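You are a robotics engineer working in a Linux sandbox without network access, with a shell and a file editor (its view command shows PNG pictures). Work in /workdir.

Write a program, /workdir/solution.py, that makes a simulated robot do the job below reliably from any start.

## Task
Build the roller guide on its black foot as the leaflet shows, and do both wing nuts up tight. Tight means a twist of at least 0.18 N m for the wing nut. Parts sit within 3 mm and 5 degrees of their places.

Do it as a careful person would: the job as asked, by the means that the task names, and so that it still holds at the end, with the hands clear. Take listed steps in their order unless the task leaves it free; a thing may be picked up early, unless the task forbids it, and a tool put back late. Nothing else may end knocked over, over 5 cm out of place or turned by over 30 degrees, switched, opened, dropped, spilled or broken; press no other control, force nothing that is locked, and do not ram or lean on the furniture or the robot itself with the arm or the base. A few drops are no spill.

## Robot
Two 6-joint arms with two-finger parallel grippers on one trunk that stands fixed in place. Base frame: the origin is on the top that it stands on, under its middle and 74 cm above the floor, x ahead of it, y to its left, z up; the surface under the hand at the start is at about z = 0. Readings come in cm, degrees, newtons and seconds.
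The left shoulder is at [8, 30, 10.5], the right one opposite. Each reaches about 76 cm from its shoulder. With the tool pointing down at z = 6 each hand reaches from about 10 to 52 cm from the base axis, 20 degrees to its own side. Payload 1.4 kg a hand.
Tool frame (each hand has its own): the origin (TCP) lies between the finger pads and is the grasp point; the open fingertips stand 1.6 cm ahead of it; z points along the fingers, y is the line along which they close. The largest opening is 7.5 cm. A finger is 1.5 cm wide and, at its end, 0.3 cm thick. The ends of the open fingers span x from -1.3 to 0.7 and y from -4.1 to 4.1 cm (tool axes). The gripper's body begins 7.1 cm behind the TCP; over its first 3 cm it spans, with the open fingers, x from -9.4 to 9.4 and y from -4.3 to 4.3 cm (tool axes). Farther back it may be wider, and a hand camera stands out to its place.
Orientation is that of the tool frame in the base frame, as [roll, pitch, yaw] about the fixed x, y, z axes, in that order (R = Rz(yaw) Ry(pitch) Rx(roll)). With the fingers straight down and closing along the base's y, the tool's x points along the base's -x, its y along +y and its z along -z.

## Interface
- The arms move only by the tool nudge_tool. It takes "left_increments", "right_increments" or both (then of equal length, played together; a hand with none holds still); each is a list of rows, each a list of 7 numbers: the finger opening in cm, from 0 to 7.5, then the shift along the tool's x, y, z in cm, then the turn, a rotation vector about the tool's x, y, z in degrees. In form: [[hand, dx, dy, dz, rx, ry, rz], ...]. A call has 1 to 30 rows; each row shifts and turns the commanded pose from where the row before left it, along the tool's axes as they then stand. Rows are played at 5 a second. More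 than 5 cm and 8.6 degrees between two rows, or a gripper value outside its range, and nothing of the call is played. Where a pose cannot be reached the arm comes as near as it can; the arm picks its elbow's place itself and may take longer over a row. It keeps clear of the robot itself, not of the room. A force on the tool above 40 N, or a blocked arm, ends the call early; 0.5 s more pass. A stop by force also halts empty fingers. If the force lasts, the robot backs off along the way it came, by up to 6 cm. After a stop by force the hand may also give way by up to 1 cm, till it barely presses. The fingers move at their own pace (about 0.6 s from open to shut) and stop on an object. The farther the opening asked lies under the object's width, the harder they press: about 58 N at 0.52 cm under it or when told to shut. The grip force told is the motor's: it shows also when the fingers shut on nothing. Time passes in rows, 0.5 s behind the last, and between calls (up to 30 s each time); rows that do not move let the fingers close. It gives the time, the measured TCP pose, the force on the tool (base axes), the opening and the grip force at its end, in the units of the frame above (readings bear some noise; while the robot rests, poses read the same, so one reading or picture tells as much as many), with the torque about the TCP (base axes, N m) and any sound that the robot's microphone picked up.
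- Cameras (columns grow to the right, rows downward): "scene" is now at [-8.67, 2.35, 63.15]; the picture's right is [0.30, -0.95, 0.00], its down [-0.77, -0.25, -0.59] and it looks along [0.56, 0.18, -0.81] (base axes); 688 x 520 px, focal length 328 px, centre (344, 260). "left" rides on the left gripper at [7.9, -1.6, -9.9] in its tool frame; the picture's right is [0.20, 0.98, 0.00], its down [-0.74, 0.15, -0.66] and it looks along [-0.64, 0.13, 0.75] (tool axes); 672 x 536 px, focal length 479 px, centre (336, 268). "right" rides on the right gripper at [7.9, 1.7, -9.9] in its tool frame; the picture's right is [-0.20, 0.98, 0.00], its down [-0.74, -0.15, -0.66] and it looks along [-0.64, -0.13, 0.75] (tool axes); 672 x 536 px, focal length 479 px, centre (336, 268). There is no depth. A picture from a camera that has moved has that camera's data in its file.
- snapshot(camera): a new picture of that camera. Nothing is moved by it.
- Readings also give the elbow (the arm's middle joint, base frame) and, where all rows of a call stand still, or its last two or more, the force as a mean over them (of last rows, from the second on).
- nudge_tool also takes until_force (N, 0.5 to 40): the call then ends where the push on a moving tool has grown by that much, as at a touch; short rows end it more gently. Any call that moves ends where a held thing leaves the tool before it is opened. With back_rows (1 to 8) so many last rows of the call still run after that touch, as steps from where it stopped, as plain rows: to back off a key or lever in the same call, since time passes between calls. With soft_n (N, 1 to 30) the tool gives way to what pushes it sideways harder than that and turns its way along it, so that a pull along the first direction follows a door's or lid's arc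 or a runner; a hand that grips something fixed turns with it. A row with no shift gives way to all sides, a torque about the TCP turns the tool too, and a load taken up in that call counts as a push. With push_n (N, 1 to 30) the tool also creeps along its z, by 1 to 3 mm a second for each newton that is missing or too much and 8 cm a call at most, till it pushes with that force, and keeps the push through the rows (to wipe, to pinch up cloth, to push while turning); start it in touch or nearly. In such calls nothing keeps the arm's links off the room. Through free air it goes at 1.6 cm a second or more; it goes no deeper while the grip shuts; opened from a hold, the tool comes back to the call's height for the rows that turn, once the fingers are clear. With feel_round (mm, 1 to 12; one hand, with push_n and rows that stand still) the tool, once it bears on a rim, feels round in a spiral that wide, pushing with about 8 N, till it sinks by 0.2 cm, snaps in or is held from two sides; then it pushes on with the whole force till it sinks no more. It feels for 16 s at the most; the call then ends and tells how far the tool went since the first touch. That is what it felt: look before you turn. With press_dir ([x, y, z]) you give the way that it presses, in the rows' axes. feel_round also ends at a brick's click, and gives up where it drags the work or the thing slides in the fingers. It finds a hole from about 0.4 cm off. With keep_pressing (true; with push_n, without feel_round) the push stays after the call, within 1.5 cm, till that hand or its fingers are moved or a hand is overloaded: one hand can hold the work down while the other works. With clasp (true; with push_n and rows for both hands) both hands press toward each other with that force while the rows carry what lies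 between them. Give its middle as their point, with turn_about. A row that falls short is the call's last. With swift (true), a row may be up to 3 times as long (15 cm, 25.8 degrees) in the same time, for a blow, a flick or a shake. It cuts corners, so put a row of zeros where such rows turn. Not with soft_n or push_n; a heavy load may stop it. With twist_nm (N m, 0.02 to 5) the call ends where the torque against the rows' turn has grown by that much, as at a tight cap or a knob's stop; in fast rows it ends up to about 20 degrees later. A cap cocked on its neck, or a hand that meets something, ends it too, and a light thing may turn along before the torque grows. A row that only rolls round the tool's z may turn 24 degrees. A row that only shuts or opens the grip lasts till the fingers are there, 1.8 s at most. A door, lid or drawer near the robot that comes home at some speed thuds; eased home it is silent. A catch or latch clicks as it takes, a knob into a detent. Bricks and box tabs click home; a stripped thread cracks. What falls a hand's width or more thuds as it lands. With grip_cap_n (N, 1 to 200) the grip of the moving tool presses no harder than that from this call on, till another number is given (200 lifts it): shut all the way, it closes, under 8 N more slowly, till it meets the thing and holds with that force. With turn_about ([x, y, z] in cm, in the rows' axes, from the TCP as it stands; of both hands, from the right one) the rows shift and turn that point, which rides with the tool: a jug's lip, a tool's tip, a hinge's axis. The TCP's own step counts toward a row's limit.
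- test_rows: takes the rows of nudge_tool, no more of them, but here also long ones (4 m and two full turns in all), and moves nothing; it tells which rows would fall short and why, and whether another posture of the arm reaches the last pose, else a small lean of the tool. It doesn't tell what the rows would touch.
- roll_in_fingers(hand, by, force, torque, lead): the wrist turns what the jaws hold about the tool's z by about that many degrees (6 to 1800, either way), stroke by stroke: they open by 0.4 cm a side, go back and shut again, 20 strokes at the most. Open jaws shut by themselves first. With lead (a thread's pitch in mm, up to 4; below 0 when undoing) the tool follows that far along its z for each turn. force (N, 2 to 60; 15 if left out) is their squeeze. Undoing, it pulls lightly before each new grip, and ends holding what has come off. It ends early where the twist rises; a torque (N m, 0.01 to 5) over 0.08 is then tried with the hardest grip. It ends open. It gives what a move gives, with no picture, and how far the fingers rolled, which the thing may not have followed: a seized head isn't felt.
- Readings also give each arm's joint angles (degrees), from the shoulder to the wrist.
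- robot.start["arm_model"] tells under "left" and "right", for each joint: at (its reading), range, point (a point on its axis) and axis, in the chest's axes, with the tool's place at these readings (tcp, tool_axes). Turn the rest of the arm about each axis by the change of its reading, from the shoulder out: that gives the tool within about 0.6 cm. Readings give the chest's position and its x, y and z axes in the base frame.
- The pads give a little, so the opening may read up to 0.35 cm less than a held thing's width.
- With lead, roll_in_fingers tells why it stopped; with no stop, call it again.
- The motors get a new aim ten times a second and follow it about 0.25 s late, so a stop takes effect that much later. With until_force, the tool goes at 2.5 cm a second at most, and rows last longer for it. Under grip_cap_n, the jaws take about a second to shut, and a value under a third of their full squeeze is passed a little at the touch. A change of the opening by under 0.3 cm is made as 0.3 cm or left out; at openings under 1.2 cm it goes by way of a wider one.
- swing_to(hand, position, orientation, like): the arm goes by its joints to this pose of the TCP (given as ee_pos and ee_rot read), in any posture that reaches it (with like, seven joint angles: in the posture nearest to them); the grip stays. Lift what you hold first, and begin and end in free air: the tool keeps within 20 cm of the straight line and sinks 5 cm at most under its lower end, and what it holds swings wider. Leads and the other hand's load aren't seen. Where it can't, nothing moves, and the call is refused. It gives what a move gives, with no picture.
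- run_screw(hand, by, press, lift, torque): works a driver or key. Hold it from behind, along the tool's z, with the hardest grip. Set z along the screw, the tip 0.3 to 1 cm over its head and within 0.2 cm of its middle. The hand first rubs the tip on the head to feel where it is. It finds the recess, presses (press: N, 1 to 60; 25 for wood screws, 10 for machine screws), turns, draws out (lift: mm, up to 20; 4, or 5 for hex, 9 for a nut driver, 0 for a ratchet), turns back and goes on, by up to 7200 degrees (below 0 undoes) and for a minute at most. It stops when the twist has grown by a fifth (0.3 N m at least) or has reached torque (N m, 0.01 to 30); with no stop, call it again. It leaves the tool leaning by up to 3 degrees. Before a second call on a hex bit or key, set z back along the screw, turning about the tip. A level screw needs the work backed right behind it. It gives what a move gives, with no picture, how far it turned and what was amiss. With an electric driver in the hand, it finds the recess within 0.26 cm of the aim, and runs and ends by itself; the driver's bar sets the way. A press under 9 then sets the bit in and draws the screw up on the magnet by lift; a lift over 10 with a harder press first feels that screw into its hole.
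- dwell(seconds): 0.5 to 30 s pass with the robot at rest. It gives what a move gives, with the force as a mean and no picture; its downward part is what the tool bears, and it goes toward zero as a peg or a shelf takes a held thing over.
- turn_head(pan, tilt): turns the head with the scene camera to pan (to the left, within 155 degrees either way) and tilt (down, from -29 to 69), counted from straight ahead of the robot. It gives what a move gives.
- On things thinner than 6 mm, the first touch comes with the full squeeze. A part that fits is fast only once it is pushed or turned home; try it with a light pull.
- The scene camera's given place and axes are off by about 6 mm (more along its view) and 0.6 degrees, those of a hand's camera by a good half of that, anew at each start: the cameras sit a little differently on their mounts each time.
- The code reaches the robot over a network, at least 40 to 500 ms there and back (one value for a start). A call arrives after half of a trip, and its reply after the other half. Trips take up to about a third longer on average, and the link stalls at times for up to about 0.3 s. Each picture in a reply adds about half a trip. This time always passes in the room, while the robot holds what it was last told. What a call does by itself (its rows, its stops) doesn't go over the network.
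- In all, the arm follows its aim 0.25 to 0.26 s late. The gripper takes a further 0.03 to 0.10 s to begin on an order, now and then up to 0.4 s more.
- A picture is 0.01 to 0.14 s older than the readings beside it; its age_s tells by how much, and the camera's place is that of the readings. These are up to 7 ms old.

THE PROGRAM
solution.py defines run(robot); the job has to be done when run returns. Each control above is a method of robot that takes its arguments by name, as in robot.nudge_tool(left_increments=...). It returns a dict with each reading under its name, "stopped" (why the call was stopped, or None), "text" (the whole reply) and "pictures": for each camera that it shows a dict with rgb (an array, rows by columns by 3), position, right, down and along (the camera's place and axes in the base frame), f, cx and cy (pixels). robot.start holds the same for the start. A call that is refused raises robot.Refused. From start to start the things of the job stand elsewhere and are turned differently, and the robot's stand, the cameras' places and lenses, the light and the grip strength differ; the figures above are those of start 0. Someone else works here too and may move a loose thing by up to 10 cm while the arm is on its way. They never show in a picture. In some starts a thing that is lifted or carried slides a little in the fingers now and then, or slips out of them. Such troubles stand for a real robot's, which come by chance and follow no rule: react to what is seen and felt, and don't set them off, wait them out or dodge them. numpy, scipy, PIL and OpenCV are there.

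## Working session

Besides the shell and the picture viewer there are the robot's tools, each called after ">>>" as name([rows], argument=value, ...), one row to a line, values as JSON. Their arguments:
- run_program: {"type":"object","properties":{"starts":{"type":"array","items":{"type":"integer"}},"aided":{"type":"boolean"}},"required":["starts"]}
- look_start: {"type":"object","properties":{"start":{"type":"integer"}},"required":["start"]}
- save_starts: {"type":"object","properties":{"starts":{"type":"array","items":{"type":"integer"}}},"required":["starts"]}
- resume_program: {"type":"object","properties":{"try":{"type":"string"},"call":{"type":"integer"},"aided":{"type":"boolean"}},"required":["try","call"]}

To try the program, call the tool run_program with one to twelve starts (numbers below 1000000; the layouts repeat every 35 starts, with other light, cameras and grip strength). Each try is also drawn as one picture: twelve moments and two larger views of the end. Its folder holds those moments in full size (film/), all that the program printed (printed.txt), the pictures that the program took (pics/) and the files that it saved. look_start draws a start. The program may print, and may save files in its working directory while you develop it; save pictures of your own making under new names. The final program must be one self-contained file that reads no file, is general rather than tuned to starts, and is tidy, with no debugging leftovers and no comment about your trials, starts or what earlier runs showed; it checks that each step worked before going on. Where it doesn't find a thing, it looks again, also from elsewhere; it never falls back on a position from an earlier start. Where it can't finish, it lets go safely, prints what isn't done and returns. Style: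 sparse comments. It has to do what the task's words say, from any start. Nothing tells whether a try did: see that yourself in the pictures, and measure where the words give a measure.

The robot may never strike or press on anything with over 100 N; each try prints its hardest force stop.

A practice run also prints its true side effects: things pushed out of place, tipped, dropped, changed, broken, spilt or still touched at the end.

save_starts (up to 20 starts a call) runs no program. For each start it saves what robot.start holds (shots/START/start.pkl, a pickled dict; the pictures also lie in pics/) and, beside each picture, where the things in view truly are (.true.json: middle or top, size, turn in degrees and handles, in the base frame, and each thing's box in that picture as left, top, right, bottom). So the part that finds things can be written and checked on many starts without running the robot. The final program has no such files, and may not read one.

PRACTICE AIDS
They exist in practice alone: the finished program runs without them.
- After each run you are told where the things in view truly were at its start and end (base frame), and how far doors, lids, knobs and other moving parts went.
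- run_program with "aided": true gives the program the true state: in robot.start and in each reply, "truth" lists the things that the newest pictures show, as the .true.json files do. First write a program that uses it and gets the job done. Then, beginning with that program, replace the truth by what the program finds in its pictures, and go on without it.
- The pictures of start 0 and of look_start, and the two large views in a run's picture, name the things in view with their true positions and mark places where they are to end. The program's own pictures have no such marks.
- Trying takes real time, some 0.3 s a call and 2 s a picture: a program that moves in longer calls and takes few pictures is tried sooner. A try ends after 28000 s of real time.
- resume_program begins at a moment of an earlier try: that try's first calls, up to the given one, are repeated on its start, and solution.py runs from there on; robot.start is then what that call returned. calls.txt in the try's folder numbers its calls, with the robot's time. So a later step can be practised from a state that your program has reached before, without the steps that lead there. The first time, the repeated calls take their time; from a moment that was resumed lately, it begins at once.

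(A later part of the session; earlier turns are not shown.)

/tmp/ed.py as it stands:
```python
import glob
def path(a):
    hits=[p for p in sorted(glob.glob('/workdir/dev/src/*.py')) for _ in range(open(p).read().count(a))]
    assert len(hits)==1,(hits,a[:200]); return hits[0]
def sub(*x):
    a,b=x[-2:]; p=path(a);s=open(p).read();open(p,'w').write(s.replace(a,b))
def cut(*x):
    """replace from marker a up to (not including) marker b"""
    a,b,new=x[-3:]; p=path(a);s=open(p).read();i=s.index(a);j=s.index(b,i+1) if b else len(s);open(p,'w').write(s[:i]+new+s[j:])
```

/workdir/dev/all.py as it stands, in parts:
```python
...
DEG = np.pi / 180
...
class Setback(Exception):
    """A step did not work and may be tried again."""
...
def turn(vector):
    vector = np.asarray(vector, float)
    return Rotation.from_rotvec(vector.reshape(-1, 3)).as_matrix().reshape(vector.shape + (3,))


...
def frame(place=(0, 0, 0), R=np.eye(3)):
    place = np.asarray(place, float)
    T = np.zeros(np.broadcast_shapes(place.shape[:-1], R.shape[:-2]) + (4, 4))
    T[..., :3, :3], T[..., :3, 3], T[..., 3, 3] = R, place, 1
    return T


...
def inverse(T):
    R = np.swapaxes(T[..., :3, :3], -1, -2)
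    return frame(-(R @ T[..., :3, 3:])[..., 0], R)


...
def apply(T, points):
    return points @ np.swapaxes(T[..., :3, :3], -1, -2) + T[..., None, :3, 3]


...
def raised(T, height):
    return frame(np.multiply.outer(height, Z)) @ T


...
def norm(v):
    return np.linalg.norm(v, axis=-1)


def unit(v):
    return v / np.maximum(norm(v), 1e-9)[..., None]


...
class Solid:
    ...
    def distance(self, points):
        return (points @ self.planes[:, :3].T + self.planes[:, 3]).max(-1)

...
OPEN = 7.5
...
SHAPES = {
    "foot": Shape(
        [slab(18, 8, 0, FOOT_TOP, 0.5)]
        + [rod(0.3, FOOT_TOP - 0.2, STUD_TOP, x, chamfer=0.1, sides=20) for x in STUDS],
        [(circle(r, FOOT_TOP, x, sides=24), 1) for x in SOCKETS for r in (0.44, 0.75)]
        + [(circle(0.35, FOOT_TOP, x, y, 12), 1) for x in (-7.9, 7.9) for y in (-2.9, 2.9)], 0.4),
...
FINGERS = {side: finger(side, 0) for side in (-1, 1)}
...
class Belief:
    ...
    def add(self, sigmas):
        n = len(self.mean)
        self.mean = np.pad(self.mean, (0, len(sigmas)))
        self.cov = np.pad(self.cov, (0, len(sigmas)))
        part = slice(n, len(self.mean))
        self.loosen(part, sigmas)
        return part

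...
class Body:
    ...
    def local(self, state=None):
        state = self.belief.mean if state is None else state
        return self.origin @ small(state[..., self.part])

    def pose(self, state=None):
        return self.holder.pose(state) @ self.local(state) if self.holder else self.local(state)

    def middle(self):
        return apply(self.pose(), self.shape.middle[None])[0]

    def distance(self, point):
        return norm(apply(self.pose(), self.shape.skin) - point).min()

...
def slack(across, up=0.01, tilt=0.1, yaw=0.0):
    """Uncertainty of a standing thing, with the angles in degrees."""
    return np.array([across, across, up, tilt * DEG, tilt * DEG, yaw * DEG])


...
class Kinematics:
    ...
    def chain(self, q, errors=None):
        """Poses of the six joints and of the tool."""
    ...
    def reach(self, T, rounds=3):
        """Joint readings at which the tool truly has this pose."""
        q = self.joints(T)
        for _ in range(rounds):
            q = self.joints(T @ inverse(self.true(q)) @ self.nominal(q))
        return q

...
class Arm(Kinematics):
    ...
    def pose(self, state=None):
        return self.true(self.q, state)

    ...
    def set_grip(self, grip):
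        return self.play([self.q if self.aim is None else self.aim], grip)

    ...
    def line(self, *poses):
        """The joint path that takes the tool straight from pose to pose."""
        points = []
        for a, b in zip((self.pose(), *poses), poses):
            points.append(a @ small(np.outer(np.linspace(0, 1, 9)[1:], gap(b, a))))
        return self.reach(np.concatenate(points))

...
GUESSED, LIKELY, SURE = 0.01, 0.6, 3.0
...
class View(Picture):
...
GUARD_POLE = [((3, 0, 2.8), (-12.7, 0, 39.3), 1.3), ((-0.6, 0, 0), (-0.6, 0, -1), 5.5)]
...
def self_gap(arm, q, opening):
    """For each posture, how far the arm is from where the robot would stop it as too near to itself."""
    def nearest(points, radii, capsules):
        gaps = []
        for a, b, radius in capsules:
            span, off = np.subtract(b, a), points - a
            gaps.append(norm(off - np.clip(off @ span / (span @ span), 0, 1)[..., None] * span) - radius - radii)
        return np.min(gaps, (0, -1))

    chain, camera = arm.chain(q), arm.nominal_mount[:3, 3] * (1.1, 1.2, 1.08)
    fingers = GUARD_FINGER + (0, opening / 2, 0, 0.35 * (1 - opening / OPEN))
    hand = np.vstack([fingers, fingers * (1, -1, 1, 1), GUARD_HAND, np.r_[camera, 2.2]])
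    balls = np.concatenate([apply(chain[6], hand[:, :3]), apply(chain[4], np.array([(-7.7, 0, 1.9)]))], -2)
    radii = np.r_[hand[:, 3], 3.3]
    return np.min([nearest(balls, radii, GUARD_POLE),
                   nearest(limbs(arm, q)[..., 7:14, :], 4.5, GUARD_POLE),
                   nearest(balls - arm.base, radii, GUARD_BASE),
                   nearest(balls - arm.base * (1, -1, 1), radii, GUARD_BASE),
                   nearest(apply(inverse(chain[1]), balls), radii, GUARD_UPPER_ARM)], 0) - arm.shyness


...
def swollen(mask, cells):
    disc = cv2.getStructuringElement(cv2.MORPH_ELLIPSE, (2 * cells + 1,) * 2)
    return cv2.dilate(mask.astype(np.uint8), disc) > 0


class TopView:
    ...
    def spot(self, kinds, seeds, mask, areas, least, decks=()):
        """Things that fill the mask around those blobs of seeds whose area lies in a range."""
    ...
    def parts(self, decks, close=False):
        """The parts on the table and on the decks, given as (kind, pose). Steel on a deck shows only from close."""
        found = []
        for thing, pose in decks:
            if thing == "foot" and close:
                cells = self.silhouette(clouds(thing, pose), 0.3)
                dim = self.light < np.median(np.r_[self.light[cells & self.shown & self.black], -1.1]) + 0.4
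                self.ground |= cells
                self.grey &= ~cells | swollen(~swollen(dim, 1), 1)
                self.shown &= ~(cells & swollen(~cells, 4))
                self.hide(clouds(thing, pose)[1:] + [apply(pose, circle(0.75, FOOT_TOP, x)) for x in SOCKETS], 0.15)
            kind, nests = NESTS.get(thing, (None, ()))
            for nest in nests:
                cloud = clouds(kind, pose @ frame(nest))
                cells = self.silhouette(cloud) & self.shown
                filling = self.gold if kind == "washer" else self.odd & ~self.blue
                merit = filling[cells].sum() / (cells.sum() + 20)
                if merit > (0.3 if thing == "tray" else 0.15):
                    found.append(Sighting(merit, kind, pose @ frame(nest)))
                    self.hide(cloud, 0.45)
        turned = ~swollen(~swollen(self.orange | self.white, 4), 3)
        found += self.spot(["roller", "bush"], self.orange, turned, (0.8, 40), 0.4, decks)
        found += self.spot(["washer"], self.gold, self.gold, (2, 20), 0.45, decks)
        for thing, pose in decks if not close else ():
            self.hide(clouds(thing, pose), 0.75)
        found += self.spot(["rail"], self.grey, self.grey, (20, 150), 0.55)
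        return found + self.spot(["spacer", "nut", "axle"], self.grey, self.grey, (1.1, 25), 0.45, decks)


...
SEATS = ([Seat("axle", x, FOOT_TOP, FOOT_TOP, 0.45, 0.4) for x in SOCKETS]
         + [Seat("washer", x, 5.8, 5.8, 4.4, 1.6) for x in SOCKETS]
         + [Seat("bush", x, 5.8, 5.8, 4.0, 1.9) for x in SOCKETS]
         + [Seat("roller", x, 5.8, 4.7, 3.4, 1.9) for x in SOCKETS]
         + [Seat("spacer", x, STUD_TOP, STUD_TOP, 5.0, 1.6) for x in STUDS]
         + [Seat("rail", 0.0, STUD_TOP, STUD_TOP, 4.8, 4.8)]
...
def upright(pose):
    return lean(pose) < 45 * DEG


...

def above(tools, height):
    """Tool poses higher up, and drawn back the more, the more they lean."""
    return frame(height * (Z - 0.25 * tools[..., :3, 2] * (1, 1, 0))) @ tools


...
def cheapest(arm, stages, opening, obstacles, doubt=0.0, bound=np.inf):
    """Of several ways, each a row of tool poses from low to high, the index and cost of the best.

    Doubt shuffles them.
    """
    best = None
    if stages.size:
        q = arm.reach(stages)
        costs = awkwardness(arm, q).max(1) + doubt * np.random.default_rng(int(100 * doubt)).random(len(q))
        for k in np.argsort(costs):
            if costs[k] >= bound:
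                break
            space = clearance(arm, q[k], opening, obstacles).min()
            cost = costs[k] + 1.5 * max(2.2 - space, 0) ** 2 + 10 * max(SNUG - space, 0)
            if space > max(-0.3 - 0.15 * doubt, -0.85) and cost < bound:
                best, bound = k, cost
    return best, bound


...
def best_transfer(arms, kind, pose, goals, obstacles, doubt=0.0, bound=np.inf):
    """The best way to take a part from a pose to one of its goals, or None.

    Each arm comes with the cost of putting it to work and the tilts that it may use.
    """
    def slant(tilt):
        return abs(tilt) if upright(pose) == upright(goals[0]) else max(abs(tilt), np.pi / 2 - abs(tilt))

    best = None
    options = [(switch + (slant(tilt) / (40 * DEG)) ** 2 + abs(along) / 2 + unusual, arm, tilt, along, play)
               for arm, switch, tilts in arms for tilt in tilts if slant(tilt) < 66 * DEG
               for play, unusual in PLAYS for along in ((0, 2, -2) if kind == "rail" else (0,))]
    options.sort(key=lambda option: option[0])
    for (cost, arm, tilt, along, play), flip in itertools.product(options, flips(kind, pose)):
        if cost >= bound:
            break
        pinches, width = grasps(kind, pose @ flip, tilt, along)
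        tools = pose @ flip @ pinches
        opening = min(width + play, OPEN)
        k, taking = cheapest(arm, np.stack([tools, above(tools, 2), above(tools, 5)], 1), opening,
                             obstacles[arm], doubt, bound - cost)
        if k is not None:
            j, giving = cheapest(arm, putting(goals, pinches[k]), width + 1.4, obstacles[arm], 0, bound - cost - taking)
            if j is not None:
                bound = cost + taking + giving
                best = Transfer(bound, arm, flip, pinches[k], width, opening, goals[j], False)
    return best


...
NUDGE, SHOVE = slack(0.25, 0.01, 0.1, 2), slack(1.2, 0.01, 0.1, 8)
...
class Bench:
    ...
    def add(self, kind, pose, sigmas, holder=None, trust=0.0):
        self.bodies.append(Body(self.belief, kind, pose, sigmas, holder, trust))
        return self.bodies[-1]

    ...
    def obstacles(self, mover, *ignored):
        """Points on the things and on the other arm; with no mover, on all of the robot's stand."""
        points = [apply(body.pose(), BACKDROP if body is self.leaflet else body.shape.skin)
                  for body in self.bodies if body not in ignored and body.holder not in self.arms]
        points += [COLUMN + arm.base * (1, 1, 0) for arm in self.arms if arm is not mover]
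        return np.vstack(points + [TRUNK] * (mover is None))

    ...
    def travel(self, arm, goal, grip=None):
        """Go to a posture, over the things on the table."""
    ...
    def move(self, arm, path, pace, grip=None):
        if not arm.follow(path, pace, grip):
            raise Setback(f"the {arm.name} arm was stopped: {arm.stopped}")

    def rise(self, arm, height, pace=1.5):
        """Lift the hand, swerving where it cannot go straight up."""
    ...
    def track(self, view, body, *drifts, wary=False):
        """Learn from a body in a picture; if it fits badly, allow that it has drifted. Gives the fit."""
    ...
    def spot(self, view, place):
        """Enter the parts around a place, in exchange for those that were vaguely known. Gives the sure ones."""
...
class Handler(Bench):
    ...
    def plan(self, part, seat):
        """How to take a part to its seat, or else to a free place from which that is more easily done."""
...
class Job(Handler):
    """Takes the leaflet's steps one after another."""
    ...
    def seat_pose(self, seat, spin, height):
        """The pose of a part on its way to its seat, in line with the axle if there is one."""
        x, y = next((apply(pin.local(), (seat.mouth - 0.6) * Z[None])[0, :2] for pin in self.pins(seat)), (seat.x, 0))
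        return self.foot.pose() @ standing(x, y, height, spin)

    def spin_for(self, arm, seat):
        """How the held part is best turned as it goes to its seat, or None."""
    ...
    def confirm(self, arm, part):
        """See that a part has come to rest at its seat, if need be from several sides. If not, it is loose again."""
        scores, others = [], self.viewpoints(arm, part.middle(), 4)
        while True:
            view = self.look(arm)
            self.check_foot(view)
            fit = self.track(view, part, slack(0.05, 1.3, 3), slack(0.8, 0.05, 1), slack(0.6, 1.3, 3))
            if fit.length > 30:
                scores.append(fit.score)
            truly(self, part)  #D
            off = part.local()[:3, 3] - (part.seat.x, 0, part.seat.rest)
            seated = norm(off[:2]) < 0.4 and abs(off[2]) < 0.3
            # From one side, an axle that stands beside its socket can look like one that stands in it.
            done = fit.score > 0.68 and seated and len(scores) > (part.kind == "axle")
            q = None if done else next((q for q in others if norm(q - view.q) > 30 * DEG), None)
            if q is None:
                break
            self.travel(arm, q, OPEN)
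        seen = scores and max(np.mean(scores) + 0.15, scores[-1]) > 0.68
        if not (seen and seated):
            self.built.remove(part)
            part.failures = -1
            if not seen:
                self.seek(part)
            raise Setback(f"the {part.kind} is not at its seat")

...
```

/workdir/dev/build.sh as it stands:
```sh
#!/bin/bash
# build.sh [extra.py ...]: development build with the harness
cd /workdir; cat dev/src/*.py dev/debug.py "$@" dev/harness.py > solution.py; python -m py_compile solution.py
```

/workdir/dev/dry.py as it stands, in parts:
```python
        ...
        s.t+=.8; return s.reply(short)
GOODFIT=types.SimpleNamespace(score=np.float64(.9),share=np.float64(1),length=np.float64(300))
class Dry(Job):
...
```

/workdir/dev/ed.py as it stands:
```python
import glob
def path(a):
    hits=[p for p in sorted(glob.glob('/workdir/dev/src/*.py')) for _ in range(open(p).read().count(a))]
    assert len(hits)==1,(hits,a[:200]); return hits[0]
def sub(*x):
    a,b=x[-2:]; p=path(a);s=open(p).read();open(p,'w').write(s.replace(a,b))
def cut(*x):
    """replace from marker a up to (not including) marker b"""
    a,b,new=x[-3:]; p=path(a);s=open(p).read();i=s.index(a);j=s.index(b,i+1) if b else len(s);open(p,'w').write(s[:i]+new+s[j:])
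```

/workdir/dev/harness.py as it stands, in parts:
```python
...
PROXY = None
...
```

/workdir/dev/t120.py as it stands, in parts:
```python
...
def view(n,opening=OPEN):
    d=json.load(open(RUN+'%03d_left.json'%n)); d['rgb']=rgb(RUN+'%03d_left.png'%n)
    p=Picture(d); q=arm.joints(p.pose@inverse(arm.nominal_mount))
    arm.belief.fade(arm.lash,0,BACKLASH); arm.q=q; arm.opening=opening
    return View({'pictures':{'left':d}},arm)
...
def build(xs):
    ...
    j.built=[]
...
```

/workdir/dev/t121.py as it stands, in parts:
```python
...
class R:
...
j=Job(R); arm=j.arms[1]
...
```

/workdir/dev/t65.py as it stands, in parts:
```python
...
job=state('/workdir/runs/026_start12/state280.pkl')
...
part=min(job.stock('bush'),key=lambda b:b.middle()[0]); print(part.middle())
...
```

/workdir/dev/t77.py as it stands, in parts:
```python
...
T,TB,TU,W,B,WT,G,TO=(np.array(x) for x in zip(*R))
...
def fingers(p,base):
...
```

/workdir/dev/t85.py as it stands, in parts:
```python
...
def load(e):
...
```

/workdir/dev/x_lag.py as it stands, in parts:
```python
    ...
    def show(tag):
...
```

```bash
cd /workdir/dev; python - <<'E'
from ed import *
sub("""    radii = np.r_[hand[:, 3], 3.3]
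    return np.min([nearest(balls, radii, GUARD_POLE),
""","""    radii = np.r_[hand[:, 3], 3.3]
    ahead, aside = chain[4][..., 0, 3], chain[4][..., 1, 3] * np.sign(arm.base[1])
    return np.min([np.maximum(ahead - 2, aside + 1.4 * ahead),  # a wrist behind the pole would hook round it
                   nearest(balls, radii, GUARD_POLE),
""")
sub("""def above(tools, height):""","""def catches(tool, opening, points):
    \"\"\"Whether any of some points lies between the fingers.\"\"\"
    points = apply(inverse(tool), points)
    points = points[np.abs(points[:, 1]) < opening / 2] * (1, 0, 1) + 0.1 * Y
    return any(np.any(solid.distance(points) < 0.25) for solid in FINGERS[1])


def above(tools, height):""")
sub("""        opening = min(width + play, OPEN)
        k, taking""","""        opening = min(width + play, OPEN)
        if not upright(pose) and any(catches(tool, opening, taller[arm]) for tool in tools):
            continue
        k, taking""")
sub("""    best = None
    options = [(switch""","""    best, level = None, apply(pose, SHAPES[kind].middle[None])[0, 2]
    taller = {arm: obstacles[arm][obstacles[arm][:, 2] > level] for arm, _, _ in arms}
    options = [(switch""")
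sub("""        seen = scores and max(np.mean(scores) + 0.15, scores[-1]) > 0.68
""","""        mixed_up = any(other.kind == part.kind and norm(other.middle() - part.middle()) < 1.5
                       for other in self.built if other is not part)
        seen = scores and max(np.mean(scores) + 0.15, scores[-1]) > 0.68 and not mixed_up
""")
E
export OMP_NUM_THREADS=1; python t121.py 2>&1 | sed 's/np.float64//g; s/array//g' | tail -15 &
cat > t122.py <<'E'
from t120 import *
import time
for n,xs,sx in ((82,[-3.6],0.0),(150,[0,3.6],-3.6),(150,[-3.6,0],3.6)):
    build(xs if n==82 else [0,3.6]); v=view(n); j.track(v,j.foot,NUDGE)
    p=[b for b in j.spot(v,j.foot.middle()*(1,1,0)) if b.kind=='axle'][0]
    if xs==[-3.6,0]:
        P=p.pose(); build(xs); p=j.add('axle',P,slack(.05),trust=SURE)
    seat=next(s for s in SEATS if s.x==sx)
    for doubt in (0.6,1.8):
        j.doubt=doubt; t0=time.time(); t=j.plan(p,seat); print('PLAN',n,xs,doubt,*show(t),t and t.relay, t and t.opening, t and (p.pose()@t.flip@t.grasp)[:3,2:].T.round(2).tolist(),'%.1fs'%(time.time()-t0))
E
python t122.py 2>&1 | grep -v "   see\|rival\|spotted"; wait
```

```text
519 [105.  28.  53.  88.  36.  70.] [([  2., -16.,  34.]), ([-4.,  8., 38.]), ([-4.,  9., 31.]), ([-4.,  9., 31.]), ([ 2., 13., 15.])] [-6.753]
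left (18.8, 22.5, 3.4) [(-24, ([22., 23.]), (2.0)), (-31, ([27., 17.]), (2.9)), (8, ([29., 33.]), (2.1)), (-39, ([19., 19.]), (2.0)), (-19, ([21., 25.]), (1.9))]
left (12.6, 10, 3.4) [(-73, ([13.,  7.]), (3.3)), (-76, ([11.,  9.]), (5.9)), (-68, ([14.,  9.]), (3.7)), (-62, ([15., 13.]), (4.1)), (-123, ([-3., 17.]), (1.9))]
left (14, -2, 1) [(-77, ([13., -4.]), (3.6)), (-75, ([15., -4.]), (2.1)), (-78, ([12., -3.]), (3.8)), (-73, ([15., -3.]), (4.1)), (-69, ([17.,  0.]), (3.7))]
left (9, -12, 1) [(-87, ([ 8., -9.]), (2.8)), (-80, ([12., -6.]), (5.9)), (-83, ([11., -9.]), (3.5)), (-69, ([17., -0.]), (5.1)), (-81, ([ 12., -10.]), (3.5))]
left (-8, 13, 0) [(-124, ([-5., 14.]), (0.7)), (-117, ([-2., 15.]), (2.2)), (-135, ([-5., 19.]), (2.1)), (-138, ([-9., 16.]), (0.8)), (-146, ([-10.,  19.]), (0.6))]
left (-8, -4, 0) [(-120, ([-3., 15.]), (1.9)), (-81, ([9., 6.]), (2.7)), (-62, ([17.,  9.]), (3.1))]
left (9, -4, 0) [(-79, ([12., -2.]), (2.7)), (-72, ([17., -6.]), (3.9)), (-77, ([12.,  2.]), (3.3)), (-83, ([ 9., -2.]), (3.4)), (-94, ([ 5., 16.]), (3.2))]
right (18.8, 22.5, 3.4) [(77, ([14.,  6.]), (2.3)), (78, ([14.,  9.]), (7.1)), (64, ([25.,  9.]), (7.1)), (67, ([24., 13.]), (3.7)), (60, ([27.,  8.]), (2.5))]
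right (12.6, 10, 3.4) [(81, ([12.,  9.]), (3.3)), (77, ([14.,  7.]), (6.5)), (76, ([16., 10.]), (3.5)), (58, ([22., -4.]), (2.5)), (70, ([19.,  7.]), (2.3))]
right (14, -2, 1) [(75, ([14., -0.]), (4.4)), (73, ([15., -1.]), (3.4)), (70, ([15., -5.]), (4.3)), (71, ([16., -1.]), (2.5)), (52, ([23., -7.]), (3.0))]
right (9, -12, 1) [(83, ([  8., -10.]), (2.0)), (79, ([ 10., -10.]), (4.1)), (85, ([  7., -11.]), (3.4)), (69, ([ 12., -14.]), (3.8)), (91, ([  6., -11.]), (2.7))]
right (-8, 13, 0) [(70, ([16., -2.]), (2.3)), (84, ([9., 2.]), (0.3))]
right (-8, -4, 0) [(131, ([ -1., -23.]), (1.8)), (123, ([ -2., -17.]), (0.6))]
right (9, -4, 0) [(78, ([10., -7.]), (3.0)), (86, ([ 7., -5.]), (1.7)), (67, ([18., -3.]), (3.3)), (86, ([ 7., -4.]), (1.9)), (75, ([12., -6.]), (3.3))]
calibrated 0 0.91
[[-0.999  0.039 -0.    31.476]
 [-0.039 -0.999  0.    19.117]
 [-0.     0.     1.     0.   ]
 [ 0.     0.     0.     1.   ]]
PLAN 82 [-3.6] 0.6 left cost 6.7 tilt 50 goal [31.555 18.98   0.451] False 2.4000000000000004 [[0.56, 0.32, -0.77], [32.03, 19.23, 3.21]] 0.7s
PLAN 82 [-3.6] 1.8 left cost 7.6 tilt 50 goal [31.555 18.98   0.451] False 2.4000000000000004 [[0.56, 0.32, -0.77], [32.03, 19.23, 3.21]] 0.7s
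PLAN 150 [0, 3.6] 0.6 left cost 12.4 tilt 75 goal [34.835  6.98   0.4  ] True 2.4000000000000004 [[-0.22, -0.13, -0.97], [36.48, 21.96, 3.28]] 6.8s
PLAN 150 [0, 3.6] 1.8 left cost 13.3 tilt 75 goal [34.835  6.98   0.4  ] True 2.4000000000000004 [[-0.22, -0.13, -0.97], [36.48, 21.96, 3.28]] 6.8s
PLAN 150 [-3.6, 0] 0.6 left cost 12.4 tilt 75 goal [34.835  6.98   0.4  ] True 2.4000000000000004 [[-0.22, -0.13, -0.97], [36.45, 22.02, 3.28]] 7.1s
PLAN 150 [-3.6, 0] 1.8 left cost 13.3 tilt 75 goal [34.835  6.98   0.4  ] True 2.4000000000000004 [[-0.22, -0.13, -0.97], [36.45, 22.02, 3.28]] 7.0s
```

```bash
cd /workdir/dev; cat > drop.py <<'E'

# ======== test: the second axle is let fall over the foot; the try ends when the axles stand
_insert, _fetch, DROPPED = Job.insert, Job.fetch, []
def _dropping(job, arm, seat):
    if len(job.built) == 1 and not DROPPED and abs(job.foot.middle()[0] - 31.6) + abs(job.foot.middle()[1] - 19.2) > 1.2:
        DROPPED.append(1)
        rng = np.random.default_rng(int(100 * job.foot.middle()[0]))
        goal = job.seat_pose(seat, job.spin_for(arm, seat), 3.0)
        goal = frame(job.foot.pose()[:3, :3] @ np.r_[rng.uniform(-0.5, 2), rng.choice([-1.3, 1.3]), 0]) @ goal
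        tool = goal @ inverse(arm.load.local())
        job.travel(arm, arm.reach(raised(tool, 5)))
        job.move(arm, arm.line(tool), 1.0)
        arm.set_grip(3.0); job.rise(arm, 5); arm.set_grip(0)
        raise Setback('dropped on purpose')
    return _insert(job, arm, seat)
def _ending(job, seat):
    if seat.kind != 'axle' or PROXY.time > 650: raise RuntimeError('end of test')
    return _fetch(job, seat)
Job.insert, Job.fetch = _dropping, _ending
E
cd /workdir; dev/build.sh dev/drop.py
```

```text
(no output)
```

>>> run_program(starts=[128,1012,1060,1063], aided=true)

```text
start 128: the program ran to its end; ended at 206 s after 106 calls; force stops 0; side effects: none; picture: runs/054_start128/film.png
truly, at the start (base frame, cm): guide foot middle [31.7, 19.2, 3.4], turned 3.0 degrees; steel axle middle [45.7, 42.6, 3.1], turned -95.0 degrees; bronze bush middle [42.8, 49.1, 1.4], turned -63.0 degrees; guide roller middle [32.8, -21.5, 1.3], turned -36.0 degrees; steel axle middle [45.3, 38.1, 3.1], turned -95.0 degrees; bronze bush middle [29.4, 30.3, 1.4], turned -77.0 degrees; guide roller middle [40.3, -28.4, 1.3], turned -145.0 degrees; steel axle middle [44.9, 33.6, 3.1], turned -95.0 degrees; thrust washer middle [30.1, 38.6, 1.9], turned -81.0 degrees; bronze bush middle [45.2, 25.5, 1.4], turned -143.0 degrees; guide roller middle [22.0, 6.3, 1.3], turned 113.0 degrees; top rail middle [43.0, -2.1, 0.6], turned 91.0 degrees; spacer middle [31.2, 4.6, 1.6], turned 14.0 degrees; spacer middle [19.0, 21.0, 1.6], turned 130.0 degrees; wing nut middle [53.7, -10.6, 0.9], turned -166.0 degrees; wing nut middle [26.0, -10.4, 0.9], turned -155.0 degrees
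truly, at the end (base frame, cm): guide foot middle [31.6, 19.2, 3.4], turned 3.0 degrees; steel axle middle [35.2, 19.3, 3.1], turned -118.0 degrees; guide roller middle [32.8, -21.5, 1.3], turned -36.0 degrees; steel axle middle [31.6, 19.2, 3.1], turned 168.0 degrees; bronze bush middle [29.4, 30.3, 1.4], turned -77.0 degrees; guide roller middle [40.3, -28.4, 1.3], turned -145.0 degrees; steel axle middle [28.0, 19.0, 3.1], turned -121.0 degrees; bronze bush middle [45.2, 25.5, 1.4], turned -143.0 degrees; guide roller middle [22.0, 6.3, 1.3], turned 113.0 degrees; top rail middle [43.0, -2.1, 0.6], turned 91.0 degrees; spacer middle [31.2, 4.6, 1.6], turned 14.0 degrees; spacer middle [19.0, 21.0, 1.6], turned 130.0 degrees; wing nut middle [53.7, -10.6, 0.9], turned -166.0 degrees; wing nut middle [26.0, -10.4, 0.9], turned -155.0 degrees
Giving up: end of test
Not done: fit the washer at -3.6 cm along the foot; fit the washer at +0.0 cm along the foot; fit the washer at +3.6 cm along the foot; fit the bush at -3.6 cm along the foot; fit the bush at +0.0 cm along the foot; fit the bush at +3.6 cm along the foot; fit the roller at -3.6 cm along the foot; fit the roller at +0.0 cm along the foot; fit the roller at +3.6 cm along the foot; fit the spacer at -6.3 cm along the foot; fit the spacer at +6.3 cm along the foot; fit the rail at +0.0 cm along the foot; fit the nut at -6.3 cm along the foot; fit the nut at +6.3 cm along the foot
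106  206 cpu 20.49

start 1012: the program ran to its end; ended at 279 s after 150 calls; force stops 0; side effects: none; picture: runs/054_start1012/film.png
truly, at the start (base frame, cm): guide foot middle [36.9, 30.7, 3.4], turned -33.0 degrees; thrust washer middle [61.4, 38.9, 1.9], turned -136.0 degrees; bronze bush middle [61.3, 16.5, 1.4], turned 128.0 degrees; guide roller middle [52.3, 19.8, 1.3], turned 116.0 degrees; steel axle middle [68.3, 23.8, 3.1], turned -148.0 degrees; thrust washer middle [57.8, 35.4, 1.9], turned -136.0 degrees; bronze bush middle [74.4, 34.4, 1.4], turned 30.0 degrees; guide roller middle [28.5, -23.2, 1.3], turned 49.0 degrees; thrust washer middle [54.3, 31.9, 1.9], turned -136.0 degrees; bronze bush middle [48.7, 23.0, 1.4], turned 17.0 degrees; guide roller middle [25.4, 9.7, 1.3], turned 166.0 degrees; top rail middle [49.1, 7.7, 0.6], turned -129.0 degrees; spacer middle [21.9, 18.6, 1.6], turned -161.0 degrees; spacer middle [16.9, -3.1, 1.6], turned -152.0 degrees; wing nut middle [12.3, -11.0, 0.9], turned 63.0 degrees; wing nut middle [34.3, -3.2, 0.9], turned 166.0 degrees
truly, at the end (base frame, cm): guide foot middle [36.9, 30.7, 3.4], turned -33.0 degrees; steel axle middle [33.9, 32.6, 3.1], turned -92.0 degrees; thrust washer middle [61.4, 38.9, 1.9], turned -136.0 degrees; bronze bush middle [61.3, 16.5, 1.4], turned 128.0 degrees; guide roller middle [52.3, 19.8, 1.3], turned 116.0 degrees; steel axle middle [36.9, 30.7, 3.1], turned -122.0 degrees; thrust washer middle [57.8, 35.4, 1.9], turned -136.0 degrees; bronze bush middle [74.4, 34.4, 1.4], turned 30.0 degrees; guide roller middle [28.5, -23.2, 1.3], turned 49.0 degrees; steel axle middle [39.9, 28.8, 3.1], turned -137.0 degrees; thrust washer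 middle [54.3, 31.9, 1.9], turned -136.0 degrees; bronze bush middle [48.7, 23.0, 1.4], turned 17.0 degrees; guide roller middle [25.4, 9.7, 1.3], turned 166.0 degrees; top rail middle [49.1, 7.7, 0.6], turned -129.0 degrees; spacer middle [21.9, 18.6, 1.6], turned -161.0 degrees; spacer middle [16.9, -3.1, 1.6], turned -152.0 degrees
Setback: dropped on purpose
The axle has slipped out.
Setback: the axle is not at its seat
Giving up: end of test
Not done: fit the washer at -3.6 cm along the foot; fit the washer at +0.0 cm along the foot; fit the washer at +3.6 cm along the foot; fit the bush at -3.6 cm along the foot; fit the bush at +0.0 cm along the foot; fit the bush at +3.6 cm along the foot; fit the roller at -3.6 cm along the foot; fit the roller at +0.0 cm along the foot; fit the roller at +3.6 cm along the foot; fit the spacer at -6.3 cm along the foot; fit the spacer at +6.3 cm along the foot; fit the rail at +0.0 cm along the foot; fit the nut at -6.3 cm along the foot; fit the nut at +6.3 cm along the foot
150  279 cpu 23.34

start 1060: the program ran to its end; ended at 268 s after 143 calls; force stops 0; side effects: none; picture: runs/054_start1060/film.png
truly, at the start (base frame, cm): guide foot middle [19.6, 10.4, 3.4], turned -146.0 degrees; steel axle middle [53.7, 14.0, 3.1], turned -146.0 degrees; thrust washer middle [43.6, 27.4, 1.9], turned -132.0 degrees; bronze bush middle [26.2, 35.0, 1.4], turned -123.0 degrees; guide roller middle [43.0, -1.2, 1.3], turned -74.0 degrees; steel axle middle [50.0, 11.4, 3.1], turned -146.0 degrees; thrust washer middle [40.3, 23.7, 1.9], turned -132.0 degrees; bronze bush middle [28.3, -1.1, 1.4], turned 146.0 degrees; guide roller middle [33.9, 6.1, 1.3], turned -87.0 degrees; steel axle middle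 [46.3, 8.9, 3.1], turned -146.0 degrees; thrust washer middle [36.9, 20.0, 1.9], turned -132.0 degrees; bronze bush middle [50.7, 29.0, 1.4], turned 28.0 degrees; guide roller middle [11.6, -9.3, 1.3], turned 47.0 degrees; top rail middle [23.2, -32.7, 0.6], turned 166.0 degrees; spacer middle [26.4, -20.2, 1.6], turned -29.0 degrees; spacer middle [37.0, -13.7, 1.6], turned -142.0 degrees
truly, at the end (base frame, cm): guide foot middle [19.6, 10.4, 3.4], turned -146.0 degrees; steel axle middle [22.5, 12.4, 3.1], turned -161.0 degrees; thrust washer middle [43.6, 27.4, 1.9], turned -132.0 degrees; bronze bush middle [26.2, 35.0, 1.4], turned -123.0 degrees; guide roller middle [43.0, -1.2, 1.3], turned -74.0 degrees; steel axle middle [19.5, 10.4, 3.1], turned -161.0 degrees; thrust washer middle [40.3, 23.7, 1.9], turned -132.0 degrees; bronze bush middle [28.3, -1.1, 1.4], turned 146.0 degrees; guide roller middle [33.9, 6.1, 1.3], turned -87.0 degrees; steel axle middle [16.6, 8.4, 3.1], turned -100.0 degrees; thrust washer middle [36.9, 20.0, 1.9], turned -132.0 degrees; bronze bush middle [50.7, 29.0, 1.4], turned 28.0 degrees; guide roller middle [11.6, -9.3, 1.3], turned 47.0 degrees; top rail middle [23.2, -32.7, 0.6], turned 166.0 degrees; spacer middle [26.4, -20.2, 1.6], turned -29.0 degrees; spacer middle [37.0, -13.7, 1.6], turned -142.0 degrees
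Setback: dropped on purpose
The axle has slipped out.
Setback: the axle is not at its seat
Giving up: end of test
Not done: fit the washer at -3.6 cm along the foot; fit the washer at +0.0 cm along the foot; fit the washer at +3.6 cm along the foot; fit the bush at -3.6 cm along the foot; fit the bush at +0.0 cm along the foot; fit the bush at +3.6 cm along the foot; fit the roller at -3.6 cm along the foot; fit the roller at +0.0 cm along the foot; fit the roller at +3.6 cm along the foot; fit the spacer at -6.3 cm along the foot; fit the spacer at +6.3 cm along the foot; fit the rail at +0.0 cm along the foot; fit the nut at -6.3 cm along the foot; fit the nut at +6.3 cm along the foot
143  268 cpu 24.57

start 1063: the program ran to its end; ended at 254 s after 134 calls; force stops 0; side effects: none; picture: runs/054_start1063/film.png
truly, at the start (base frame, cm): guide foot middle [37.0, 22.5, 3.4], turned 180.0 degrees; steel axle middle [47.8, 44.5, 3.1], turned -80.0 degrees; guide roller middle [36.8, 11.6, 1.3], turned -28.0 degrees; thrust washer middle [28.5, 37.2, 1.9], turned -81.0 degrees; bronze bush middle [21.9, 34.8, 1.4], turned -114.0 degrees; guide roller middle [45.2, -4.3, 1.3], turned 94.0 degrees; steel axle middle [49.4, 35.6, 3.1], turned -80.0 degrees; thrust washer middle [29.3, 32.3, 1.9], turned -81.0 degrees; bronze bush middle [12.2, 20.0, 1.4], turned -113.0 degrees; guide roller middle [23.6, 20.5, 1.3], turned -179.0 degrees; top rail middle [27.1, -18.8, 0.6], turned 161.0 degrees; spacer middle [31.9, 6.2, 1.6], turned 131.0 degrees; spacer middle [38.9, -23.4, 1.6], turned -139.0 degrees; wing nut middle [28.2, -30.8, 0.9], turned 105.0 degrees; wing nut middle [26.1, 11.4, 0.9], turned 78.0 degrees; bush board middle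 [31.5, 37.7, 1.0], turned -81.0 degrees
truly, at the end (base frame, cm): guide foot middle [37.0, 22.7, 3.4], turned -179.0 degrees; steel axle middle [33.4, 22.6, 3.1], turned -89.0 degrees; guide roller middle [36.8, 11.6, 1.3], turned -28.0 degrees; steel axle middle [37.0, 22.7, 3.1], turned 165.0 degrees; thrust washer middle [28.5, 37.2, 1.9], turned -81.0 degrees; bronze bush middle [21.9, 34.8, 1.4], turned -114.0 degrees; guide roller middle [45.2, -4.3, 1.3], turned 94.0 degrees; steel axle middle [40.6, 22.7, 3.1], turned -90.0 degrees; thrust washer middle [29.3, 32.3, 1.9], turned -81.0 degrees; bronze bush middle [12.2, 20.0, 1.4], turned -113.0 degrees; guide roller middle [23.6, 20.5, 1.3], turned -179.0 degrees; top rail middle [27.1, -18.8, 0.6], turned 161.0 degrees; spacer middle [31.9, 6.2, 1.6], turned 131.0 degrees; spacer middle [38.9, -23.4, 1.6], turned -139.0 degrees; wing nut middle [28.2, -30.8, 0.9], turned 105.0 degrees; wing nut middle [26.1, 11.4, 0.9], turned 78.0 degrees
Setback: dropped on purpose
The axle has slipped out.
Setback: the axle is not at its seat
Giving up: end of test
Not done: fit the washer at -3.6 cm along the foot; fit the washer at +0.0 cm along the foot; fit the washer at +3.6 cm along the foot; fit the bush at -3.6 cm along the foot; fit the bush at +0.0 cm along the foot; fit the bush at +3.6 cm along the foot; fit the roller at -3.6 cm along the foot; fit the roller at +0.0 cm along the foot; fit the roller at +3.6 cm along the foot; fit the spacer at -6.3 cm along the foot; fit the spacer at +6.3 cm along the foot; fit the rail at +0.0 cm along the foot; fit the nut at -6.3 cm along the foot; fit the nut at +6.3 cm along the foot
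134  254 cpu 26.71
```

```bash
cd /workdir/dev; python - <<'E'
from ed import *
sub("""                self.grey &= ~cells | swollen(~swollen(dim, 1), 1)
                self.shown &= ~(cells & swollen(~cells, 4))
""","""                self.grey &= ~cells | (swollen(~swollen(dim, 1), 1) & ~swollen(~cells, 3))
""")
E
export OMP_NUM_THREADS=1; python t120.py 2>&1 | grep -v "   see\|rival\|spacer\|bush" | tail -n +6; for s in 1012 1060 1063; do echo == $s; grep -h "spotted\|plan axle" ../runs/054_start$s/say.txt | sed -n 2,12p; done
```

```text
--- 82
spotted axle [34.338 20.686  2.   ] 0.56 0.97/249/0.6
SURE [('axle', array([34.43 , 20.614,  1.999]))]
--- 85
spotted axle [33.84  20.398  2.   ] 0.58 0.95/232/0.9
--- 87
spotted axle [34.861 20.829  2.   ] 0.54 0.94/144/1.0
--- 90
spotted nut [23.485  8.008  0.534] 0.47 0.59/159/0.9
--- 150
spotted axle [34.279 20.642  2.   ] 0.61 0.98/211/0.7
--- 155
spotted nut [23.364 18.199  2.44 ] 0.53 0.20/254/0.1
spotted axle [34.259 20.392  2.   ] 0.57 0.90/323/0.8
--- 157
--- 160
spotted nut [31.388  5.027  0.84 ] 0.70 0.47/145/1.1
spotted axle [34.498 20.465  2.   ] 0.61 0.99/237/0.8
SURE [('axle', array([34.463, 20.549,  1.999]))]
--- 162
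spotted nut [23.227  8.312  0.84 ] 0.52 0.43/232/0.4
spotted axle [34.517 20.448  2.   ] 0.60 0.83/285/0.7
spotted axle [37.38 23.91  0.4 ] 0.49 0.73/290/2.0
--- 164
spotted roller [45.353 25.746  1.6  ] 0.64 0.39/298/1.7
SURE []
--- 167
spotted axle [34.309 20.649  2.   ] 0.62 0.94/214/0.8
SURE [('axle', array([34.463, 20.606,  2.   ]))]
--- 202
spotted axle [34.476 20.257  2.   ] 0.54 0.81/259/1.1
SURE [('axle', array([34.342, 20.778,  2.   ]))]
== 1012
 57  115 plan axle [68.178 24.967  3.101] left cost 1.1 tilt 40 goal [36.175 31.467  0.449]
 86  169 plan axle [34.712 31.009  4.283] left cost 0.2 tilt 0 goal [36.243 31.442  0.449]
108  201 plan axle [72.082 27.142  3.11 ] left cost 2.7 tilt 48 goal [33.184 33.349  0.46 ]
== 1060
 58  115 plan axle [50.704 10.811  3.097] left cost 0.3 tilt 15 goal [20.001  9.839  0.453]
 85  166 plan axle [19.98  11.528  4.907] left cost 0.1 tilt 0 goal [20.097  9.739  0.454]
110  203 plan axle [54.597 13.358  3.101] left cost 1.2 tilt 20 goal [23.084 11.839  0.457]
== 1063
 56  118 plan axle [48.533 41.207  3.094] left cost 0.3 tilt 10 goal [36.957 23.219  0.454]
 81  162 plan axle [37.184 24.552  4.268] left cost 0.2 tilt 5 goal [37.055 23.329  0.452]
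102  192 plan axle [47.924 45.607  3.091] left cost 0.3 tilt 10 goal [33.693 23.333  0.465]
```

```bash
cd /workdir/dev; cat > drop.py <<'E'

# ======== test: the second axle is let fall over the foot; the try ends when two axles stand
_insert, _fetch, DROPPED = Job.insert, Job.fetch, []
def _dropping(job, arm, seat):
    if len(job.built) == 1 and not DROPPED:
        DROPPED.append(1)
        rng = np.random.default_rng(int(100 * job.foot.middle()[0]))
        goal = job.seat_pose(seat, job.spin_for(arm, seat), 2.4)
        side = rng.choice([-1, 1]); F = job.foot.pose()[:3, :3]
        way = F @ unit(np.r_[rng.choice([-1, 1]), side * rng.uniform(0.15, 0.35), 0])
        goal = frame(goal[:3, 3] + F @ np.r_[0, side * 1.0, 0], turn(np.cross(Z, way) * 22 * DEG) @ goal[:3, :3])
        tool = goal @ inverse(arm.load.local())
        job.travel(arm, arm.reach(raised(tool, 6)))
        job.move(arm, arm.line(raised(tool, 1.0)), 1.0)
        arm.set_grip(5.0); job.rise(arm, 5); arm.set_grip(0)
        raise Setback('dropped on purpose')
    return _insert(job, arm, seat)
def _ending(job, seat):
    if len(job.built) > 1 or PROXY.time > 420: raise RuntimeError('end of test')
    return _fetch(job, seat)
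Job.insert, Job.fetch = _dropping, _ending
Job.stand_clear = lambda job: None
Job.left_to_do = lambda job: ['%d built' % len(job.built)]
E
cd /workdir; dev/build.sh dev/drop.py
```

```text
(no output)
```

>>> run_program(starts=[128,1012,1060,1063], aided=true)

```text
start 128: the program ran to its end; ended at 162 s after 86 calls; force stops 0; side effects: none; picture: runs/055_start128/film.png
truly, at the start (base frame, cm): guide foot middle [31.7, 19.2, 3.4], turned 3.0 degrees; steel axle middle [45.7, 42.6, 3.1], turned -95.0 degrees; bronze bush middle [42.8, 49.1, 1.4], turned -63.0 degrees; guide roller middle [32.8, -21.5, 1.3], turned -36.0 degrees; steel axle middle [45.3, 38.1, 3.1], turned -95.0 degrees; bronze bush middle [29.4, 30.3, 1.4], turned -77.0 degrees; guide roller middle [40.3, -28.4, 1.3], turned -145.0 degrees; steel axle middle [44.9, 33.6, 3.1], turned -95.0 degrees; thrust washer middle [30.1, 38.6, 1.9], turned -81.0 degrees; bronze bush middle [45.2, 25.5, 1.4], turned -143.0 degrees; guide roller middle [22.0, 6.3, 1.3], turned 113.0 degrees; top rail middle [43.0, -2.1, 0.6], turned 91.0 degrees; spacer middle [31.2, 4.6, 1.6], turned 14.0 degrees; spacer middle [19.0, 21.0, 1.6], turned 130.0 degrees; wing nut middle [53.7, -10.6, 0.9], turned -166.0 degrees; wing nut middle [26.0, -10.4, 0.9], turned -155.0 degrees
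truly, at the end (base frame, cm): guide foot middle [31.7, 19.2, 3.4], turned 3.0 degrees; guide roller middle [32.8, -21.5, 1.3], turned -36.0 degrees; steel axle middle [31.7, 19.2, 3.1], turned 168.0 degrees; bronze bush middle [29.4, 30.3, 1.4], turned -77.0 degrees; guide roller middle [40.3, -28.4, 1.3], turned -145.0 degrees; steel axle middle [35.3, 19.4, 3.1], turned -102.0 degrees; bronze bush middle [45.2, 25.5, 1.4], turned -143.0 degrees; guide roller middle [22.0, 6.3, 1.3], turned 113.0 degrees; top rail middle [43.0, -2.1, 0.6], turned 91.0 degrees; spacer middle [31.2, 4.6, 1.6], turned 14.0 degrees; spacer middle [19.0, 21.0, 1.6], turned 130.0 degrees; wing nut middle [53.7, -10.6, 0.9], turned -166.0 degrees; wing nut middle [26.0, -10.4, 0.9], turned -155.0 degrees; axle stand middle [45.2, 38.1, 1.1], turned -96.0 degrees; spacer board middle [35.5, -6.0, 0.9], turned -90.0 degrees; roller guide leaflet middle [61.1, 15.6, 13.3], turned -86.0 degrees
Setback: the left arm was stopped: left hand out of reach, approached as far as the arm can
Giving up: end of test
Not done: 2 built
 86  162 cpu 17.19

start 1012: the program ran to its end; ended at 233 s after 116 calls; force stops 0; side effects: none; picture: runs/055_start1012/film.png
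truly, at the start (base frame, cm): guide foot middle [36.9, 30.7, 3.4], turned -33.0 degrees; thrust washer middle [61.4, 38.9, 1.9], turned -136.0 degrees; bronze bush middle [61.3, 16.5, 1.4], turned 128.0 degrees; guide roller middle [52.3, 19.8, 1.3], turned 116.0 degrees; steel axle middle [68.3, 23.8, 3.1], turned -148.0 degrees; thrust washer middle [57.8, 35.4, 1.9], turned -136.0 degrees; bronze bush middle [74.4, 34.4, 1.4], turned 30.0 degrees; guide roller middle [28.5, -23.2, 1.3], turned 49.0 degrees; thrust washer middle [54.3, 31.9, 1.9], turned -136.0 degrees; bronze bush middle [48.7, 23.0, 1.4], turned 17.0 degrees; guide roller middle [25.4, 9.7, 1.3], turned 166.0 degrees; top rail middle [49.1, 7.7, 0.6], turned -129.0 degrees; spacer middle [21.9, 18.6, 1.6], turned -161.0 degrees; spacer middle [16.9, -3.1, 1.6], turned -152.0 degrees; wing nut middle [12.3, -11.0, 0.9], turned 63.0 degrees; wing nut middle [34.3, -3.2, 0.9], turned 166.0 degrees
truly, at the end (base frame, cm): guide foot middle [36.6, 30.7, 3.4], turned -33.0 degrees; steel axle middle [71.8, 26.1, 3.1], turned -149.0 degrees; thrust washer middle [61.4, 38.9, 1.9], turned -136.0 degrees; bronze bush middle [61.3, 16.5, 1.4], turned 128.0 degrees; guide roller middle [52.3, 19.8, 1.3], turned 116.0 degrees; steel axle middle [36.6, 30.7, 3.1], turned 164.0 degrees; thrust washer middle [57.8, 35.4, 1.9], turned -136.0 degrees; bronze bush middle [74.4, 34.4, 1.4], turned 30.0 degrees; guide roller middle [28.5, -23.2, 1.3], turned 49.0 degrees; steel axle middle [39.7, 28.8, 3.1], turned -138.0 degrees; thrust washer middle [54.3, 31.9, 1.9], turned -136.0 degrees; bronze bush middle [48.7, 23.0, 1.4], turned 17.0 degrees; guide roller middle [25.4, 9.7, 1.3], turned 166.0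 degrees; top rail middle [49.1, 7.7, 0.6], turned -129.0 degrees; spacer middle [21.9, 18.6, 1.6], turned -161.0 degrees; spacer middle [16.9, -3.1, 1.6], turned -152.0 degrees
Setback: dropped on purpose
The axle has slipped out.
Setback: the axle is not at its seat
Giving up: end of test
Not done: 2 built
116  232 cpu 24.05

start 1060: the program ran to its end; ended at 212 s after 113 calls; force stops 0; side effects: none; picture: runs/055_start1060/film.png
truly, at the start (base frame, cm): guide foot middle [19.6, 10.4, 3.4], turned -146.0 degrees; steel axle middle [53.7, 14.0, 3.1], turned -146.0 degrees; thrust washer middle [43.6, 27.4, 1.9], turned -132.0 degrees; bronze bush middle [26.2, 35.0, 1.4], turned -123.0 degrees; guide roller middle [43.0, -1.2, 1.3], turned -74.0 degrees; steel axle middle [50.0, 11.4, 3.1], turned -146.0 degrees; thrust washer middle [40.3, 23.7, 1.9], turned -132.0 degrees; bronze bush middle [28.3, -1.1, 1.4], turned 146.0 degrees; guide roller middle [33.9, 6.1, 1.3], turned -87.0 degrees; steel axle middle [46.3, 8.9, 3.1], turned -146.0 degrees; thrust washer middle [36.9, 20.0, 1.9], turned -132.0 degrees; bronze bush middle [50.7, 29.0, 1.4], turned 28.0 degrees; guide roller middle [11.6, -9.3, 1.3], turned 47.0 degrees; top rail middle [23.2, -32.7, 0.6], turned 166.0 degrees; spacer middle [26.4, -20.2, 1.6], turned -29.0 degrees; spacer middle [37.0, -13.7, 1.6], turned -142.0 degrees
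truly, at the end (base frame, cm): guide foot middle [19.6, 10.4, 3.4], turned -146.0 degrees; steel axle middle [19.6, 10.4, 3.1], turned 169.0 degrees; thrust washer middle [43.6, 27.4, 1.9], turned -132.0 degrees; bronze bush middle [26.2, 35.0, 1.4], turned -123.0 degrees; guide roller middle [43.0, -1.2, 1.3], turned -74.0 degrees; steel axle middle [20.6, 14.1, 2.0], turned 147.0 degrees; thrust washer middle [40.3, 23.7, 1.9], turned -132.0 degrees; bronze bush middle [28.3, -1.1, 1.4], turned 146.0 degrees; guide roller middle [33.9, 6.1, 1.3], turned -87.0 degrees; steel axle middle [16.6, 8.4, 3.1], turned -101.0 degrees; thrust washer middle [36.9, 20.0, 1.9], turned -132.0 degrees; guide roller middle [11.6, -9.3, 1.3], turned 47.0 degrees; top rail middle [23.2, -32.7, 0.6], turned 166.0 degrees; spacer middle [26.4, -20.2, 1.6], turned -29.0 degrees; spacer middle [37.0, -13.7, 1.6], turned -142.0 degrees; wing nut middle [22.7, 0.9, 0.9], turned -95.0 degrees
Setback: dropped on purpose
The axle has slipped out.
Setback: the axle is not at its seat
Giving up: end of test
Not done: 2 built
113  212 cpu 22.56

start 1063: the program ran to its end; ended at 143 s after 79 calls; force stops 0; side effects: none; picture: runs/055_start1063/film.png
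truly, at the start (base frame, cm): guide foot middle [37.0, 22.5, 3.4], turned 180.0 degrees; steel axle middle [47.8, 44.5, 3.1], turned -80.0 degrees; guide roller middle [36.8, 11.6, 1.3], turned -28.0 degrees; thrust washer middle [28.5, 37.2, 1.9], turned -81.0 degrees; bronze bush middle [21.9, 34.8, 1.4], turned -114.0 degrees; guide roller middle [45.2, -4.3, 1.3], turned 94.0 degrees; steel axle middle [49.4, 35.6, 3.1], turned -80.0 degrees; thrust washer middle [29.3, 32.3, 1.9], turned -81.0 degrees; bronze bush middle [12.2, 20.0, 1.4], turned -113.0 degrees; guide roller middle [23.6, 20.5, 1.3], turned -179.0 degrees; top rail middle [27.1, -18.8, 0.6], turned 161.0 degrees; spacer middle [31.9, 6.2, 1.6], turned 131.0 degrees; spacer middle [38.9, -23.4, 1.6], turned -139.0 degrees; wing nut middle [28.2, -30.8, 0.9], turned 105.0 degrees; wing nut middle [26.1, 11.4, 0.9], turned 78.0 degrees; bush board middle [31.5, 37.7, 1.0], turned -81.0 degrees
truly, at the end (base frame, cm): guide foot middle [37.0, 22.5, 3.4], turned 180.0 degrees; guide roller middle [36.8, 11.6, 1.3], turned -28.0 degrees; steel axle middle [37.0, 22.5, 3.1], turned -30.0 degrees; thrust washer middle [28.5, 37.2, 1.9], turned -81.0 degrees; bronze bush middle [21.9, 34.8, 1.4], turned -114.0 degrees; guide roller middle [45.2, -4.3, 1.3], turned 94.0 degrees; steel axle middle [40.6, 22.5, 3.1], turned -90.0 degrees; thrust washer middle [29.3, 32.3, 1.9], turned -81.0 degrees; bronze bush middle [12.2, 20.0, 1.4], turned -113.0 degrees; guide roller middle [23.6, 20.5, 1.3], turned -179.0 degrees; top rail middle [27.1, -18.8, 0.6], turned 161.0 degrees; spacer middle [31.9, 6.2, 1.6], turned 131.0 degrees; spacer middle [38.9, -23.4, 1.6], turned -139.0 degrees; wing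 nut middle [28.2, -30.8, 0.9], turned 105.0 degrees; wing nut middle [26.1, 11.4, 0.9], turned 78.0 degrees; bush board middle [31.5, 37.7, 1.0], turned -81.0 degrees
Setback: the left arm was stopped: left hand out of reach, approached as far as the arm can
Giving up: end of test
Not done: 2 built
 79  143 cpu 19.63
```

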